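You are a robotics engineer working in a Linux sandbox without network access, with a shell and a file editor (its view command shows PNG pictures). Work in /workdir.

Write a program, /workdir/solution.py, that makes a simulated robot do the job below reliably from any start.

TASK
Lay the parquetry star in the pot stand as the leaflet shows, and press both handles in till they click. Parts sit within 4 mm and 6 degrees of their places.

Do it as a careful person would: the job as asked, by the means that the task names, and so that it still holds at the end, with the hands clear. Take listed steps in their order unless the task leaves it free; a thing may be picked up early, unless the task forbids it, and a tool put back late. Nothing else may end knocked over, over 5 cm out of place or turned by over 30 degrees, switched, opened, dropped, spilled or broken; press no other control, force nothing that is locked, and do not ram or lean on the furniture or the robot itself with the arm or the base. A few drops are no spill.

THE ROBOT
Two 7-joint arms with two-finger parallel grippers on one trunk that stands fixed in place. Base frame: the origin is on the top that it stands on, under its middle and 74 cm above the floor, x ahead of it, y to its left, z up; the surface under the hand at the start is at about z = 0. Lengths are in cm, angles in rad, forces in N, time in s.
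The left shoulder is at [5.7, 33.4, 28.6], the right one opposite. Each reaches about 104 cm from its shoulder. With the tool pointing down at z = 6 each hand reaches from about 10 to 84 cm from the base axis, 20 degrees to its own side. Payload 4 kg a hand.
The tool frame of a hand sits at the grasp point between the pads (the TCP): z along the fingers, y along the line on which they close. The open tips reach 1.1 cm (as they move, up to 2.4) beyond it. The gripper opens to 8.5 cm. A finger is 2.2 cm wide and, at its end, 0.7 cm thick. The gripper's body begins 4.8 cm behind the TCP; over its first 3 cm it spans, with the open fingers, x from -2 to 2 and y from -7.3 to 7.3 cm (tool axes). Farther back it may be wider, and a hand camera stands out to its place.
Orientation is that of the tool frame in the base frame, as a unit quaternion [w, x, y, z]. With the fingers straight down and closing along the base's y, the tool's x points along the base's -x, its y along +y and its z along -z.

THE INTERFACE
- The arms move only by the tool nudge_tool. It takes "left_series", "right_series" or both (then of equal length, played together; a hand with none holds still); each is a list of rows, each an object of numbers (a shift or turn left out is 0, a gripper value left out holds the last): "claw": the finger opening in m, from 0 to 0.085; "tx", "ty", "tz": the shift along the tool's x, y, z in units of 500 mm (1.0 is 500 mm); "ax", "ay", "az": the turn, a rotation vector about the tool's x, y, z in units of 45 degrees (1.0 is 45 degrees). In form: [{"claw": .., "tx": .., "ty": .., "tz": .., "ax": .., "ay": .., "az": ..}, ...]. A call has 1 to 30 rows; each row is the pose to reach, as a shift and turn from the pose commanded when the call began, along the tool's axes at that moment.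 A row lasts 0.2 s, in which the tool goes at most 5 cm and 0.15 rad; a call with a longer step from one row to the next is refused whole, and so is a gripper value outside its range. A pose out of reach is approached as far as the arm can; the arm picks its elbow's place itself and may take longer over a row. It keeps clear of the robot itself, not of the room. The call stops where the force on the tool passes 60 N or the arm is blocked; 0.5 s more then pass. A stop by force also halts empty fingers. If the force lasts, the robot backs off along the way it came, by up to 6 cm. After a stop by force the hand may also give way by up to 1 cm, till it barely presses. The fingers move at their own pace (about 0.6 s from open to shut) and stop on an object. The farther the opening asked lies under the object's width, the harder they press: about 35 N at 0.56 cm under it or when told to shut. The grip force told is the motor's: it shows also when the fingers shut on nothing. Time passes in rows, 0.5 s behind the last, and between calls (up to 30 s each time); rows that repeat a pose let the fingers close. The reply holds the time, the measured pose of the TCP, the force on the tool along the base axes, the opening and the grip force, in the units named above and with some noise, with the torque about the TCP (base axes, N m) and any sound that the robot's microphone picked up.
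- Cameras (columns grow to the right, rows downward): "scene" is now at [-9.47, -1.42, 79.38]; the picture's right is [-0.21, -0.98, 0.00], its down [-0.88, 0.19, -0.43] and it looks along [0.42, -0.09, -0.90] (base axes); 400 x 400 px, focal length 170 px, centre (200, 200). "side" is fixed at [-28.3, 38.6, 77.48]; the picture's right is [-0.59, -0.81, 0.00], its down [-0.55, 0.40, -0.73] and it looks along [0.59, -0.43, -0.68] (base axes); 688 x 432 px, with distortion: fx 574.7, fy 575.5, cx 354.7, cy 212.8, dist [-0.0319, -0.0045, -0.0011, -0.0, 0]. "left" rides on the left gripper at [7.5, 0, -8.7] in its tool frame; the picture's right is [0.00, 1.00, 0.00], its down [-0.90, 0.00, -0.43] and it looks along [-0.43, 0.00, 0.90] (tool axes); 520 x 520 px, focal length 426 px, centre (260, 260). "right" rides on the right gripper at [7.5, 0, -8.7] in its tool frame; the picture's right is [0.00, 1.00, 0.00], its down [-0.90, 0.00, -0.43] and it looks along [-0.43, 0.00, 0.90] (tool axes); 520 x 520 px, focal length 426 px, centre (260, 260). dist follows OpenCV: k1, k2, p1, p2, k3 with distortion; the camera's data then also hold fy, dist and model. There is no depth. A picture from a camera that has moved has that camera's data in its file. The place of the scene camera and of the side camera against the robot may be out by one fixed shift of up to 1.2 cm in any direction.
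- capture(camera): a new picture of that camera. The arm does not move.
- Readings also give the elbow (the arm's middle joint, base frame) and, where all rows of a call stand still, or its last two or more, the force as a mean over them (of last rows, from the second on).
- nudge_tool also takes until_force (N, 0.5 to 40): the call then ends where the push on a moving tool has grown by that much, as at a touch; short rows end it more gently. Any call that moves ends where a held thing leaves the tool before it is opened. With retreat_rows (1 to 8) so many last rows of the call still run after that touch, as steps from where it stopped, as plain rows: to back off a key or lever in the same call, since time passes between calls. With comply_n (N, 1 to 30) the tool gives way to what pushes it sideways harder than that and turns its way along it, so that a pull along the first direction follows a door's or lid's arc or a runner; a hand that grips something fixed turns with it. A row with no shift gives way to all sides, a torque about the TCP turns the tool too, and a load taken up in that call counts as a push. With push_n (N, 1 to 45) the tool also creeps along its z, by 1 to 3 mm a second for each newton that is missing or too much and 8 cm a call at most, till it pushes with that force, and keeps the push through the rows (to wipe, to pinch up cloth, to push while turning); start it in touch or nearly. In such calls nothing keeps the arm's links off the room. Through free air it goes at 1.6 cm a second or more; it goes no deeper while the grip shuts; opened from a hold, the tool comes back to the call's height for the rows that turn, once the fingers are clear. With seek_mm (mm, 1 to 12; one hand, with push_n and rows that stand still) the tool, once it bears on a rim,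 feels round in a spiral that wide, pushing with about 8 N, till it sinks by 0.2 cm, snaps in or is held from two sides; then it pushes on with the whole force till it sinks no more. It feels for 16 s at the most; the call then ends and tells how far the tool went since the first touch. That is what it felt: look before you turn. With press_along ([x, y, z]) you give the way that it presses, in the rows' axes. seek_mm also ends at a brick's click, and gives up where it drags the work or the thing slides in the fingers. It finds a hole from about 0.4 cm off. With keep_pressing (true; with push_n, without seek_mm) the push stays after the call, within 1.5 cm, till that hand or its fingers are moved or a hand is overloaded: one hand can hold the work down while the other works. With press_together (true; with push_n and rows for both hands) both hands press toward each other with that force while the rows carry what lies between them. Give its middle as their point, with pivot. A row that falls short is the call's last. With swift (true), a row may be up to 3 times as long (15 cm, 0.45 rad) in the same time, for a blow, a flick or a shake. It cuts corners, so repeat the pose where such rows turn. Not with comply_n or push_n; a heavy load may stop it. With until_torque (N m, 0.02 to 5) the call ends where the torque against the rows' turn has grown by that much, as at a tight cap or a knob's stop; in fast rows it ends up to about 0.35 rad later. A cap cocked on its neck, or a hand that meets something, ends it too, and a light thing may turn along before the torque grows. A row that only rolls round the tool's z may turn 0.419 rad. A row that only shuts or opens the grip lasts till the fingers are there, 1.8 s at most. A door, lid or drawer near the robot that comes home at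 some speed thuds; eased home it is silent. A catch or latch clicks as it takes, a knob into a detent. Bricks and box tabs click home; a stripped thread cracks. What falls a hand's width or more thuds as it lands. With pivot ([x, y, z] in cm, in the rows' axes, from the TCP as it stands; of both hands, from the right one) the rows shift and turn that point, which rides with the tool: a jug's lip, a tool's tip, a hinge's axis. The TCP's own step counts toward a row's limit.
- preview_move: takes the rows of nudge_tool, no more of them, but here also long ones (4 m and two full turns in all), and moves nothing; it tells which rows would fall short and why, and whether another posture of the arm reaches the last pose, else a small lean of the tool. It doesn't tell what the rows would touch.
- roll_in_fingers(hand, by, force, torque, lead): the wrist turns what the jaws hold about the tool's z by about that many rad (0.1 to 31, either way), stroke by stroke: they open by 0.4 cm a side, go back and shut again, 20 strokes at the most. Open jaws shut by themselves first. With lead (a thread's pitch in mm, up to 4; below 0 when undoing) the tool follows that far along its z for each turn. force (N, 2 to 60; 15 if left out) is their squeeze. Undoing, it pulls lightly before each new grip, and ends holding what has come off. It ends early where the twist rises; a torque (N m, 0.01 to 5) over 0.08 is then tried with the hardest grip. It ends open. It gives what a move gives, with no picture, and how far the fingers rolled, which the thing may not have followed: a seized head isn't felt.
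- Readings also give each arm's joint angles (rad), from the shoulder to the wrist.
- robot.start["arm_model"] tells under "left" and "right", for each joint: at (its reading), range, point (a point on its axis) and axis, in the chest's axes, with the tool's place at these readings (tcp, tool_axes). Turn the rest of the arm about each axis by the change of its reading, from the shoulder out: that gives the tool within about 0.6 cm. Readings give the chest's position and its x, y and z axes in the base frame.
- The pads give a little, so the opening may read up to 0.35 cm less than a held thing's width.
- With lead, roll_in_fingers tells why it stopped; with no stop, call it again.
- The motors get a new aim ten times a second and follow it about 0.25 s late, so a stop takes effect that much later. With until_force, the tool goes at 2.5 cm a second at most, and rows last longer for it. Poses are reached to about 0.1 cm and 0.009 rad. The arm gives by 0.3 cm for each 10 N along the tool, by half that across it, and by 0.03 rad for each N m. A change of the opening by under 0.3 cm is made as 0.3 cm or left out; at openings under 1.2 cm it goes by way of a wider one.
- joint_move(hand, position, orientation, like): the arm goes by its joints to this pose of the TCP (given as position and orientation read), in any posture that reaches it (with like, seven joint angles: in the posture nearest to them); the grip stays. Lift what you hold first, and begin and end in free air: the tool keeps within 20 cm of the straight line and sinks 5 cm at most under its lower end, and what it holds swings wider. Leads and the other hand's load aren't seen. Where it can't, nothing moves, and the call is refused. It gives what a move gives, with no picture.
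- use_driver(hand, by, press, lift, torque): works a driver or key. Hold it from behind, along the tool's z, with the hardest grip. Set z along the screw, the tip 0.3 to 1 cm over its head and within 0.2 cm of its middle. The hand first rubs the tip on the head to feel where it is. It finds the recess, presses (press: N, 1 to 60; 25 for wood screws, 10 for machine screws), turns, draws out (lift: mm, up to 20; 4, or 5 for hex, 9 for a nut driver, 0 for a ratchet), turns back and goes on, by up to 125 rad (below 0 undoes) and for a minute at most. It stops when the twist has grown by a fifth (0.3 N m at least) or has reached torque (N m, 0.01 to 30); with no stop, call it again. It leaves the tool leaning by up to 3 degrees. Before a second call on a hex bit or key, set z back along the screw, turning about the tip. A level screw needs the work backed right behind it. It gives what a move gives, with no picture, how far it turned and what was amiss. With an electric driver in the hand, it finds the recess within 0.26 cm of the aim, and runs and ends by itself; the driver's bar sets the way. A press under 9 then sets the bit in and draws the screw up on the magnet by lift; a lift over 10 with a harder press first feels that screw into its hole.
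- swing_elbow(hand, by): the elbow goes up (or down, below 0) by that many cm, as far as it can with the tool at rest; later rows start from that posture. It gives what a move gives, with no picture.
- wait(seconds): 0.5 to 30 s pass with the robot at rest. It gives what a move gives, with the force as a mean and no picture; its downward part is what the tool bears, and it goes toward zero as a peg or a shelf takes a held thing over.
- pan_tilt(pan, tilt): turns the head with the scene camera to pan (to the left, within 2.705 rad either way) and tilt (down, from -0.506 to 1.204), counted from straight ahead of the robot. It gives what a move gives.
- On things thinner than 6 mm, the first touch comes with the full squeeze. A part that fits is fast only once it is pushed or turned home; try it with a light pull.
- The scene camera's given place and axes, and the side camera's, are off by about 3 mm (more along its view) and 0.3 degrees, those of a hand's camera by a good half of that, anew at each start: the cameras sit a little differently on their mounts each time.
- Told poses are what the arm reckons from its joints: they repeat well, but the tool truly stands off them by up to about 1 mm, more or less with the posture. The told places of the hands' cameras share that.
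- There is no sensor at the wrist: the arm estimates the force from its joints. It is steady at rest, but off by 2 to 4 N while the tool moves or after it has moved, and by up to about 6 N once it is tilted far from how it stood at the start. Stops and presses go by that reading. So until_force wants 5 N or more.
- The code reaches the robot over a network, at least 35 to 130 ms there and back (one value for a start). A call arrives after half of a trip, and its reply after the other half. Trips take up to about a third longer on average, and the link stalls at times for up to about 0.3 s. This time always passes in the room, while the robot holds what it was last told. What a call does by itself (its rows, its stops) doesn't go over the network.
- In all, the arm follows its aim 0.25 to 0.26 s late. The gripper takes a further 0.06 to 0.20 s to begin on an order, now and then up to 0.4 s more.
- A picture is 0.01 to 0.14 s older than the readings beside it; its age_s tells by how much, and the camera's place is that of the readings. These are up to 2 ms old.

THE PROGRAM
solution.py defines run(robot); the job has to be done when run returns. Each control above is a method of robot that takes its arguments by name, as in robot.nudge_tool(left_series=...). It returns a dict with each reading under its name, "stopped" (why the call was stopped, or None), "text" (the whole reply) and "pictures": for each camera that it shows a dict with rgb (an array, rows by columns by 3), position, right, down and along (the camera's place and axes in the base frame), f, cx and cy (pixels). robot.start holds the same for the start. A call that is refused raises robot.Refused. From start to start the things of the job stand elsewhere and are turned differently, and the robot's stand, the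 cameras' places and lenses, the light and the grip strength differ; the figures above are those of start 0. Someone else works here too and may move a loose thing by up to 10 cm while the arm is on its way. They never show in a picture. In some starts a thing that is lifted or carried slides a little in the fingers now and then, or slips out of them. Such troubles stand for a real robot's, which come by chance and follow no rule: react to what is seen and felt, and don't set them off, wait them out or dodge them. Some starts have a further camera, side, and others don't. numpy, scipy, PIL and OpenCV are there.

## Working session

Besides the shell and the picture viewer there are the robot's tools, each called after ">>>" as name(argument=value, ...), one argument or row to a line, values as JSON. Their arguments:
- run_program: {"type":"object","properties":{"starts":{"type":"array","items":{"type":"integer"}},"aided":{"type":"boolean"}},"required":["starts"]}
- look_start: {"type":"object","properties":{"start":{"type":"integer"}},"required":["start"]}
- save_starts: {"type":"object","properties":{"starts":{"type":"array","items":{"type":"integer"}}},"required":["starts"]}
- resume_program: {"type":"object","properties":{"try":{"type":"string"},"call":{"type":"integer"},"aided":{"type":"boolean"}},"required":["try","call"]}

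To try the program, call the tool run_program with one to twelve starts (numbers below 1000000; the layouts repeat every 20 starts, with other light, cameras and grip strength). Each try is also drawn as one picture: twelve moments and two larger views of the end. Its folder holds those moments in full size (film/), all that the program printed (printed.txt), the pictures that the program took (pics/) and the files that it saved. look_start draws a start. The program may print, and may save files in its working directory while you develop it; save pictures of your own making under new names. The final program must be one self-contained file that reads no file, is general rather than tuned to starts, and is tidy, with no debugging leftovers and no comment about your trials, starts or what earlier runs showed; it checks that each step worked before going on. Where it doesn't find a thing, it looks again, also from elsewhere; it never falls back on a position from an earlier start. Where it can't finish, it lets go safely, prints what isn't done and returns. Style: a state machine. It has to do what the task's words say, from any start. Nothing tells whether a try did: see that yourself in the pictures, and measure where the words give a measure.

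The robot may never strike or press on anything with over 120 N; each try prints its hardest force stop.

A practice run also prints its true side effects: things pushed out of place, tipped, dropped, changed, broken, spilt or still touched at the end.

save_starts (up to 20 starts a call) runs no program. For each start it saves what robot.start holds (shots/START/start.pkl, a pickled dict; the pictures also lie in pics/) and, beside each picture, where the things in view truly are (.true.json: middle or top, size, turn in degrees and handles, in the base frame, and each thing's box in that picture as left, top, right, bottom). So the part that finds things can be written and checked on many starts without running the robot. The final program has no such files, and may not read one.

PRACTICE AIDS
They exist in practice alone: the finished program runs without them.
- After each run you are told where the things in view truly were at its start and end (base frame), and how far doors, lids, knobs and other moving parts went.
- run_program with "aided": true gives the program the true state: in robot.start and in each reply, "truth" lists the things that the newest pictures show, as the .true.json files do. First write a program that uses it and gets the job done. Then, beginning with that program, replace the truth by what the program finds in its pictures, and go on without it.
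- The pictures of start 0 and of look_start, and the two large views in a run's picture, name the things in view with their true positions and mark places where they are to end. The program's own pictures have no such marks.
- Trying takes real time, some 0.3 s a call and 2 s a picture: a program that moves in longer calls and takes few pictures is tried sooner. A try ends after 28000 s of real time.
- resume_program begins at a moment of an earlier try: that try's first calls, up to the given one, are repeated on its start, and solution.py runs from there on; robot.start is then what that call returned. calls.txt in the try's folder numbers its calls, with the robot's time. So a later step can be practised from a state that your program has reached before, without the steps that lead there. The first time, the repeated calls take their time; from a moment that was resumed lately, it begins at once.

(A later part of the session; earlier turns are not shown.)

View /workdir/runs/044_start726/film.png

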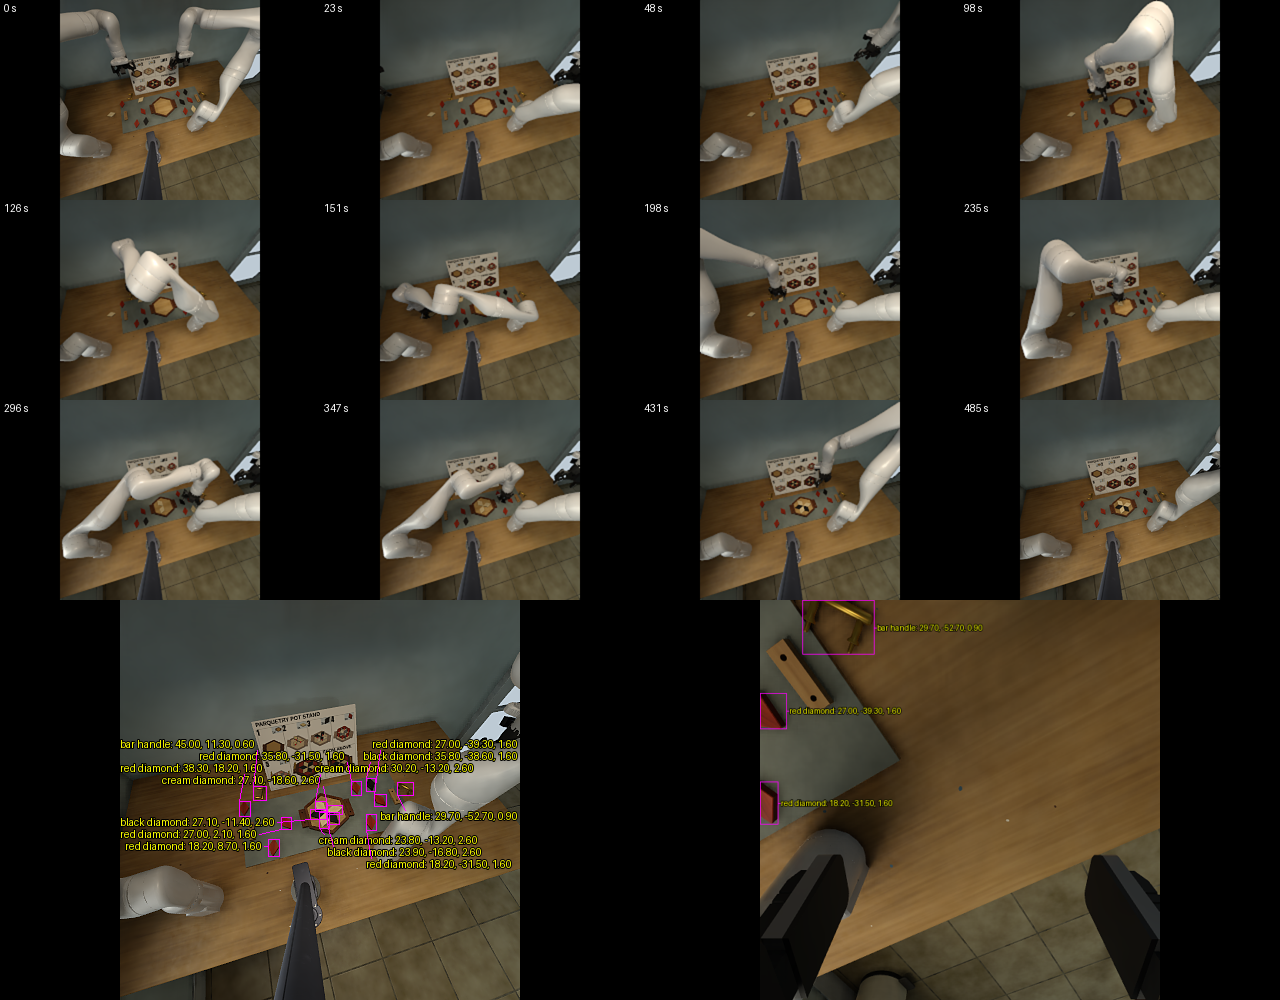

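```bash
cd /workdir && ls && wc -l src/*.py && cat src/scene.py
```

```text
all.txt
base.py
build.sh
cal.py
dv.py
e1.py
e2.py
ed.py
ev.py
f.sh
held.pkl
held.py
held2.py
held3.py
held_new.pkl
held_old.pkl
lg.sh
lib.py
mk_held.py
mont.py
pics
rp.py
runs
shots
solution.py
src
start0
t1.py
t10.py
t11.py
t12.py
t13.py
t14.py
t15.py
t16.py
t17.py
t2.py
t3.py
t4.py
t5.py
t6.py
t7.py
t8.py
t9.py
tiles_held.py
u1.py
u2.py
u3.py
u4.py
u5.py
u6.py
v
w1.py
w2.py
w3.py
w4.py
w5.py
w6.py
w7.py
w8.py
x1.py
x2.py
x3.py
x4.py
x5.py
x6.py
x7.py
   231 src/arm.py
    83 src/dbg.py
   105 src/geom.py
   620 src/job.py
   263 src/parts.py
   249 src/plan.py
   384 src/scene.py
   283 src/vision.py
  2218 total


# ---------------------------------------------------------------- what is where

ORDER = ("cream", "black", "red", "handle")
HALF_TURN = Pose([0, 0, 0], rot_z(np.pi))


def lattice(x, y, z, step):
    axes = [np.linspace(a, b, 1 + int(np.ceil(abs(b - a) / step))) for a, b in (x, y, z)]
    return np.stack(np.meshgrid(*axes), axis=-1).reshape(-1, 3)


HAND_BODY = np.vstack([lattice((-2.6, 2.6), (-8, 8), (-9.5, -3), 2.2),
                       lattice((6, 10.6), (-2, 2), (-12, -7.7), 2.2),
                       lattice((-6, -3), (-2.5, 2.5), (-12.5, -7.7), 2.5),
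                       lattice((3, 8.6), (-5.2, 5.2), (-17, -13), 2.7),
                       lattice((-4.5, 4.5), (-4.5, 4.5), (-35, -10), 3)])
HANDLE_POINTS = np.vstack([HANDLE[0] * [1, 0.4, 1], *HANDLE])[::2]
TILE_POINTS = np.vstack([prism(size * np.vstack([np.linspace(a, b, 5, endpoint=False) for a, b in ring(TILE)]),
                               -TILE_THICKNESS) for size in (1, 0.5)])


@functools.cache
def hand_points(width):
    """Points that fill the hand at this opening, in the tool frame."""
    tip, half = finger_reach(width), width / 2
    finger = np.vstack([lattice((-0.85, 0.85), (half, half + 0.66), (tip, tip), 0.45),
                        lattice((-1.1, 1.1), (half, half + 0.66), (tip - 3.7, tip - 0.25), 0.7),
                        lattice((-0.8, 0.8), (half + 1.35, half + 1.35), (tip - 3.9, tip - 1.1), 0.8),
                        lattice((-1.8, 1.8), (half, half + 3), (tip - 5.7, tip - 3.9), 1.5)])
    return np.vstack([finger, finger * [1, -1, 1], HAND_BODY])


class Room:
    """Convex obstacles on the table."""

    def __init__(self, solids):
        self.solids = [(s.min(axis=0), s.max(axis=0), ConvexHull(s).equations) for s in solids]

    def gap(self, points, enough=3.0):
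        """The least distance of the points from the table and the obstacles, up to `enough`."""
        gap = min(enough, points[:, 2].min())
        for low, high, planes in self.solids:
            near = points[np.all((points > low - gap - 1) & (points < high + gap + 1), axis=1)] if gap > -1 else ()
            if len(near):
                gap = min(gap, (near @ planes[:, :3].T + planes[:, 3]).max(axis=1).min())
        return gap


class Thing:
    """A tile (origin: the middle of its top, x along it) or a handle (the bar's middle, y along it, pegs at -z)."""

    def __init__(self, kind, pose):
        self.kind, self.pose, self.seen_closely = kind, pose, False
        self.failures, self.failed_arm = 0.0, None
        self.is_handle = kind == "handle"
        self.middle = -UP * (1.0 if self.is_handle else TILE_THICKNESS / 2)
        self.body = self.points()[self.points()[:, 2] > -COLLAR - 0.01] - self.middle

    def fail(self, weight, arm=None):
        self.failures, self.failed_arm = self.failures + weight, arm

    def solids(self):
        return [self.pose(solid) for solid in (HANDLE if self.is_handle else TILE_BODY)]

    def points(self):
        """Points on the thing, in its own frame."""
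        return HANDLE_POINTS if self.is_handle else TILE_POINTS

    def shown(self, view):
        """The share of the thing that is in the view, if that looks down on it steeply enough."""
        return view.shows(self.pose(self.points())) * (unit(view.camera.p - self.pose.p)[2] > 0.6)

    def covers(self, other, view):
        """Whether the other thing is of this kind and shows in the same spot of the view."""
        outline = cv2.convexHull(view.project(self.pose(self.points())).astype(np.float32))
        return other.kind == self.kind and cv2.pointPolygonTest(
            outline, view.project(other.pose(other.middle)).tolist(), False) > 0

    def lies_flat(self):
        return abs(self.pose.tilt - self.is_handle * np.pi / 2) < 1e-3

    def flattened(self, ground, eye):
        """The pose in which the thing lies flat on the level `ground` and looks much the same from `eye`."""
        axis = self.pose.R[:, 2]
        R = turn(swing(axis, unit(axis * [1, 1, 0]) if self.is_handle else UP)) @ self.pose.R
        if self.is_handle:
            R = turn(swing(R[:, 1], unit(R[:, 1] * [1, 1, 0]))) @ R
        sight = self.pose(self.middle) - eye
        height = ground + (BAR_WIDTH if self.is_handle else TILE_THICKNESS) / 2
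        return Pose(eye + sight * (height - eye[2]) / sight[2] - R @ self.middle, R)

    def attitudes(self):
        """The ways in which such a thing may lie, lean or stand."""
        if self.is_handle:
            return [rot_z(yaw) @ rot_x(roll) @ rot_y(tilt) for yaw in rad(np.arange(0, 360, 12))
                    for roll in rad([0, 14, -14]) for tilt in rad([0, 65, 90, 115, 140]) if tilt or not roll]
        leans = [tilt * heading(axis) for tilt in rad([18, 36, 60])
                 for axis in rad([0, 30, 90, 150, 180, 210, 270, 330])]
        leans += [np.zeros(3)] + [rad(90) * heading(axis) for axis in rad([30, 150, 210, 330])]
        return [rot_z(yaw) @ turn(lean) for yaw in rad(np.arange(0, 180, 15)) for lean in leans]


class Place:
    """Where a part belongs, in the stand's frame.

    filled: the part is there; true: it is seen not to lie askew; home: it is felt to be down, or has clicked;
    perched: a tile that seems to be there is felt to stand too high, and counts as loose.
    """

    def __init__(self, kind, pose):
        self.kind, self.pose, self.seen = kind, pose, None
        self.filled = self.true = self.home = self.perched = False
        self.tries = 0


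def leaflet_pattern():
    """A cream and black star, red tiles between its points and a handle on each tab."""
    top = TILE_THICKNESS - STAND_DEPTH
    rings = (("cream", (-90, 30, 150), 3.64, 0), ("black", (90, -30, -150), 3.64, 0),
             ("red", range(0, 360, 60), 6.3, 90))
    return ([Place(kind, Pose(radius * heading(rad(angle)) + top * UP, rot_z(rad(angle + across))))
             for kind, angles, radius, across in rings for angle in angles]
            + [Place("handle", Pose((0, side * HOLE_LINE, COLLAR), rot_z(np.pi / 2))) for side in (-1, 1)])


class Scene:
    """The board, the leaflet, the stand with its places, and the loose parts."""

    def __init__(self, arms):
        self.posts = [np.array([0.0, 0.0, 0.0])] + [arm.shoulder * [1, 1, 0] for arm in arms]
        self.board = self.leaflet = self.stand = None
        self.places, self.loose, self.missing = leaflet_pattern(), [], []

    def laid(self):
        return [Thing(place.kind, self.stand @ place.pose) for place in self.places if place.filled]

    def open_places(self):
        """The places of the step that is due."""
        for kind in ORDER:
            places = [place for place in self.places if place.kind == kind and not place.filled]
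            if places:
                return places
        return []

    def room(self, without=None, full_holders=False):
        """The obstacles; with full_holders, a handle is taken to stand in each holder, seen there or not."""
        top = HOLDER_TOP + full_holders * (COLLAR + BAR_WIDTH / 2)
        solids = [self.board(prism(BOARD, -BOARD_TOP)), self.leaflet(LEAFLET),
                  *(self.board(prism(holder, 0, top - BOARD_TOP)) for holder in HOLDERS),
                  *(self.stand(prism(outline, -STAND_HEIGHT)) for outline in (RIM_OUTSIDE, *TABS)),
                  *(post + prism(polygon(6, 8), 0, 12) for post in self.posts)]
        return Room(solids + [s for thing in self.laid() + self.loose if thing is not without for s in thing.solids()])

    def level(self, points, tiles=()):
        """The heights of what a loose part would lie on at these points, counting the given loose tiles."""
        layers = [(self.board, BOARD, BOARD_TOP), *((self.board, holder, HOLDER_TOP) for holder in HOLDERS),
                  *((self.stand, outline, STAND_TOP) for outline in (RIM_OUTSIDE, *TABS)),
                  (self.stand, RIM_INSIDE, STAND_TOP - STAND_DEPTH),
                  *((tile.pose, 1.04 * TILE, STAND_TOP - STAND_DEPTH + TILE_THICKNESS)
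                    for tile in self.laid() if not tile.is_handle),
                  *((tile.pose, TILE, tile.pose.p[2]) for tile in tiles)]
        heights = np.zeros(np.shape(points)[:-1])
        for frame, outline, z in layers:
            offset, way = frame.inverse()(points)[..., None, :2] - outline, np.roll(outline, -1, axis=0) - outline
            inside = np.all(way[:, 0] * offset[..., 1] > way[:, 1] * offset[..., 0], axis=-1)
            heights = np.where(inside, z, heights)
        return heights

    def on_table(self, p, view):
        """Whether the view shows the table at this point, and not the leaflet or the robot."""
        hiding = [self.leaflet(LEAFLET + (1.2, 0, 0)), *(post + prism(polygon(6, 8), 0, 12) for post in self.posts)]
        return 0 < p[0] and abs(p[1]) < 76 and view.sees(view.project(p[None]), view.without(hiding, view.whole))[0]

    def over_stand(self, thing):
        x, y, _ = self.stand.inverse()(thing.pose.p)
        return np.hypot(x, y) < 10 or (abs(x) < 6 and abs(y) < 13)

    def sweep(self, start, goal):
        """The bearing of the start from the stand's middle, and the angle round the stand from there to the goal."""
        a, b = (np.arctan2(p[1] - self.stand.p[1], p[0] - self.stand.p[0]) for p in (start, goal))
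        return a, wrap(b - a)

    def way_round(self, start, goal, radius=11.5):
        """Corners of a way that keeps outside the stand till it turns in to the goal, so as not to cross laid tiles."""
        bearing, angle = self.sweep(start, goal)
        straight = np.arccos(radius / max(radius, flat_distance(start, self.stand.p)))
        arc = np.arange(abs(angle), min(straight, abs(angle)) - 1e-6, -0.5)[::-1] * np.sign(angle)
        return [self.stand.p * [1, 1, 0] + radius * heading(bearing + a) + goal[2] * UP for a in arc]

    def refit_stand(self, views, hiding=(), slack=0.25):
        fit = fit_stand(self.stand, views, [*hiding, *(s for thing in self.laid() for s in thing.solids())], slack)
        if fit.match < 0.62 + 0.02 * max(0, 16 - fit.count) or fit.count < 8:
            return False
        self.stand = fit.pose
        return True

    def relocate_stand(self, views, hiding=()):
        """Finds the stand again, also if it has been moved."""
        if self.refit_stand(views, hiding):
            return True
        fit = find_stand(views, self.stand.yaw)
        if fit:
            self.stand = fit.pose
        return fit is not None

    def judge(self, place, views):
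        """Notes whether the views show the right tile in the place, and how far it lies off."""
        pose = self.stand @ place.pose
        fit = fit_model(pose, views, tile_top_edges, [0.25, 0.25, 0.2, 0.03, 0.03, 0.06], reaches=(14, 7, 5), sharp=1.3)
        off = pose.inverse() @ fit.pose
        shift, turned = np.hypot(*off.p[:2]), abs(off.yaw)
        place.filled = bool(fit.match > 0.6 and shift < 0.8 and turned < rad(12) and off.p[2] < 1.0
                            and tile_colour(fit.pose, views) == place.kind)
        place.true = bool(place.filled and shift < 0.25 + 0.025 * place.tries and turned < rad(4 + 0.3 * place.tries))
        place.home, place.seen = place.home and place.filled, fit.pose

    def half_laid(self):
        """A loose tile that lies partly in a free place of its colour, and that place; or None."""
        for place, thing in itertools.product(self.open_places(), self.loose):
            off = (self.stand @ place.pose).inverse() @ thing.pose
            if (place.kind == thing.kind != "handle" and np.hypot(*off.p[:2]) < 2.5 and off.tilt < rad(35)
                    and abs(wrap(off.yaw, np.pi)) < rad(20) and place.tries < 5):
                return thing, place
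        return None

    def adopt_handles(self):
        """Counts a loose handle that stands with its pegs in a tab's holes as put there."""
        for place, thing in itertools.product(self.places, list(self.loose)):
            off = (self.stand @ place.pose).inverse() @ thing.pose
            if (place.kind == thing.kind == "handle" and np.linalg.norm(off.p) < 0.5 and off.tilt < rad(10)
                    and abs(wrap(off.yaw, np.pi)) < rad(5)):
                self.loose.remove(thing)
                place.filled, place.true, place.home, place.seen = True, True, False, thing.pose

    def levels_about(self, points, slack, tiles=()):
        """The levels all round each point, at the distance `slack`."""
        return self.level(points[..., None, :] + ring(polygon(slack, 5), 0.0)[:, 0], tiles)

    def supports(self, thing):
        """The loose tiles on which the part might lie."""
        return [other for other in self.loose if not other.is_handle and other.pose.tilt < rad(15)
                and flat_distance(other.pose.p, thing.pose.p) < 8 and not self.same(thing, other)]

    def unrest(self, thing):
        """How far the part is from resting: sunk into what is under it, afloat, or hanging over its support."""
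        points = thing.pose(thing.middle + thing.body)
        sunk = self.levels_about(points, 0.45).min(axis=-1) - points[:, 2]
        touch = self.levels_about(points, 0.45, self.supports(thing)).max(axis=-1) - points[:, 2]
        contacts = points[touch > min(0.0, touch.max()) - 0.15 - 0.4 * np.sin(min(thing.pose.tilt, 0.6)), :2]
        footing = cv2.convexHull(contacts.astype(np.float32))
        inside = cv2.pointPolygonTest(footing, thing.pose(thing.middle)[:2].tolist(), True)
        hanging = 1.5 if thing.pose.tilt > rad(145) else np.clip(-inside, 0, 1.5)
        return 4 * np.clip(sunk.max() - 0.05, 0, 0.6) + np.clip(-touch.max(), 0, 1) + hanging

    def rate(self, thing, fit, views, patches):
        """How well a part's fit agrees with the edges and colours in the views, and with what it must rest on."""
        beside = [s for other in self.laid() if other.kind == thing.kind for s in other.solids()]
        overlap = np.mean([view.overlap(thing.solids(), patches[view][thing.kind], view.without(beside))
                           for view in views])
        return fit.match * np.sqrt(overlap * np.sqrt(fit.shown)) - 0.13 * self.unrest(thing) + 0.14 * thing.lies_flat()

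    def rested(self, thing, eye):
        """The part's pose, moved along the sight from `eye` until it just touches what is under it."""
        pose, sight = thing.pose, thing.pose.p - eye
        for _ in range(2):
            points = pose(thing.middle + thing.body)
            ground = self.levels_about(points, 0.45, self.supports(thing)).min(axis=-1)
            pose = pose.moved(np.max(ground - points[:, 2]) * sight / sight[2])
        return pose

    def fits_near(self, guess, views):
        """Fits of a part near the guess: a free one, and those that rest or lie flat on what is under it.

        One view alone leaves a handle's distance open, so a known handle is also tried where it was."""
        fit_part, eye = fit_loose_handle if guess.is_handle else fit_tile, views[-1].camera.p
        fits = [fit_part(guess.pose, views)]
        free = Thing(guess.kind, fits[0].pose)
        poses = [self.rested(free, eye)] if fits[0].match > 0.55 and self.unrest(free) > 0.3 else []
        if abs(free.pose.tilt - free.is_handle * np.pi / 2) < rad(45 if free.is_handle else 25):
            grounds = np.unique(self.level(free.pose(free.middle + 0.8 * free.body), self.supports(guess)))
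            poses += [free.flattened(ground, eye) for ground in grounds]
        fits += [fit_part(pose, views, resting=True) for pose in poses]
        if guess.is_handle and guess in self.loose and len(views) == 1:
            fits.append(fit_handle(guess.pose, views, (0.1, 0.1, 0.1, 0.03, 0.03, 0.03)))
        return [fit for fit in fits if guess.is_handle or fit.match > 0.62 and fit.shown > 0.45 and (
            fit.pose.tilt > rad(50) or tile_colour(fit.pose, views) == guess.kind and stands_out(fit.pose, views))]

    def outline_guesses(self, view, known):
        """Tiles whose outline shows in the view, more or less level."""
        for guess in tile_guesses(view):
            pixel = view.project(guess.p)
            if not any(flat_distance(view.back(pixel, tile.pose.p[2]), tile.pose.p) < 1.0 and not tile.is_handle
                       and abs(wrap(guess.yaw - tile.pose.yaw, np.pi)) < rad(20) for tile in known):
                guess = Pose(view.back(pixel, max(2.0, self.level(guess.p) + 1.0)), guess.R)
                colour = tile_colour(guess, [view])
                if colour:
                    yield Thing(colour, guess)

    def patch_guesses(self, view, known, patches):
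        """For each patch of a part's colour that the known parts do not explain, the poses that cover it best."""
        for kind in ORDER:
            usable = view.without([s for thing in known if thing.kind == kind for s in thing.solids()])
            patch = patches[kind] & (usable > 0)
            labels, count = ndimage.label(ndimage.binary_dilation(patch, iterations=3 if kind == "handle" else 1))
            for label in range(1, count + 1):
                pixels = np.argwhere(patch & (labels == label))[:, ::-1]
                p = view.back(pixels.mean(axis=0), 2.0)
                area = len(pixels) * (np.linalg.norm(p - view.camera.p) / view.f) ** 2
                if not (3.5 < area < 36 and self.on_table(p, view) and unit(view.camera.p - p)[2] > 0.6):
                    continue
                model = Thing(kind, Pose(p))
                attitudes = np.array(model.attitudes())
                shapes = model.body @ attitudes.transpose(0, 2, 1)
                sight, middles = (p - view.camera.p) / (p - view.camera.p)[2], np.tile(p, (len(attitudes), 1))
                for _ in range(2):
                    points = middles[:, None] + shapes[:, ::2]
                    ground = self.levels_about(points, 0.6, self.supports(model)).min(axis=-1)
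                    middles += np.max(ground - points[..., 2], axis=1, keepdims=True) * sight
                things = [Thing(kind, Pose(middle - R @ model.middle, R)) for middle, R in zip(middles, attitudes)]
                overlaps = np.array([view.overlap(thing.solids(), patch, usable) for thing in things])
                best = []
                for k in np.argsort(-overlaps)[:40]:
                    if overlaps[k] > (0.35 if model.is_handle else 0.6) and all(
                            np.linalg.norm(rotvec(attitudes[k] @ other.pose.R.T)) > 0.4 for other in best):
                        best.append(things[k])
                yield from (thing for thing in best[:6] if thing.shown(view) > 0.8)

    def find_parts(self, views, known):
        """The loose parts that the views show, besides those known."""
        patches = {view: colour_patches(view) for view in views}
        laid, rated = self.laid(), []

        def consider(guess, source):
            near = [view for view in views if view is not source and guess.shown(view) > 0.5]
            for fit in self.fits_near(guess, near + [source]):
                thing = Thing(guess.kind, fit.pose)
                rated.append((self.rate(thing, fit, near + [source], patches), thing, source))

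        def certain():
            return laid + known + [thing for score, thing, _ in rated if score > (0.65 if thing.is_handle else 0.85)]

        for old in self.loose:
            if old not in known:
                consider(old, max(views, key=old.shown))
        for view in views:
            for guess in self.outline_guesses(view, certain()):
                if self.on_table(guess.pose.p, view) and guess.shown(view):
                    consider(guess, view)
        for view in views:
            for guess in self.patch_guesses(view, certain(), patches[view]):
                consider(guess, view)
        parts = []
        for score, thing, view in sorted(rated, key=lambda entry: -entry[0]):
            if (score > (0.3 if thing.is_handle else 0.48) and not self.is_laid(thing)
                    and not any(other.covers(thing, view) for other in known + parts)):
                parts.append(thing)
        return parts

    @staticmethod
    def same(a, b, within=3.0):
        return a.kind == b.kind and flat_distance(a.pose(a.middle), b.pose(b.middle)) < within

    def is_laid(self, thing):
        """Whether the part is one of those laid, and not another tile on top of it."""
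        return any(self.same(thing, part, 1.5) and (part.is_handle or thing.pose.p[2] < part.pose.p[2] + 1.05)
                   for part in self.laid())

    def scan(self, views):
        """Brings the list of loose parts up to date with what the views show."""
        self.loose = [old for old in self.loose if not self.is_laid(old)]
        unseen = [old for old in self.loose if max(map(old.shown, views)) < 0.9]
        found = self.find_parts(views, unseen)
        self.missing += [old for old in self.loose if old not in unseen]
        self.loose = unseen
        for new in found:
            thing = min((old for old in self.missing if self.same(old, new)), default=new,
                        key=lambda old: flat_distance(old.pose.p, new.pose.p))
            if thing is not new:
                self.missing.remove(thing)
                thing.pose = min((new.pose, new.pose @ HALF_TURN),
                                 key=lambda pose: np.linalg.norm(rotvec(pose.R @ thing.pose.R.T)))
            self.loose.append(thing)
```

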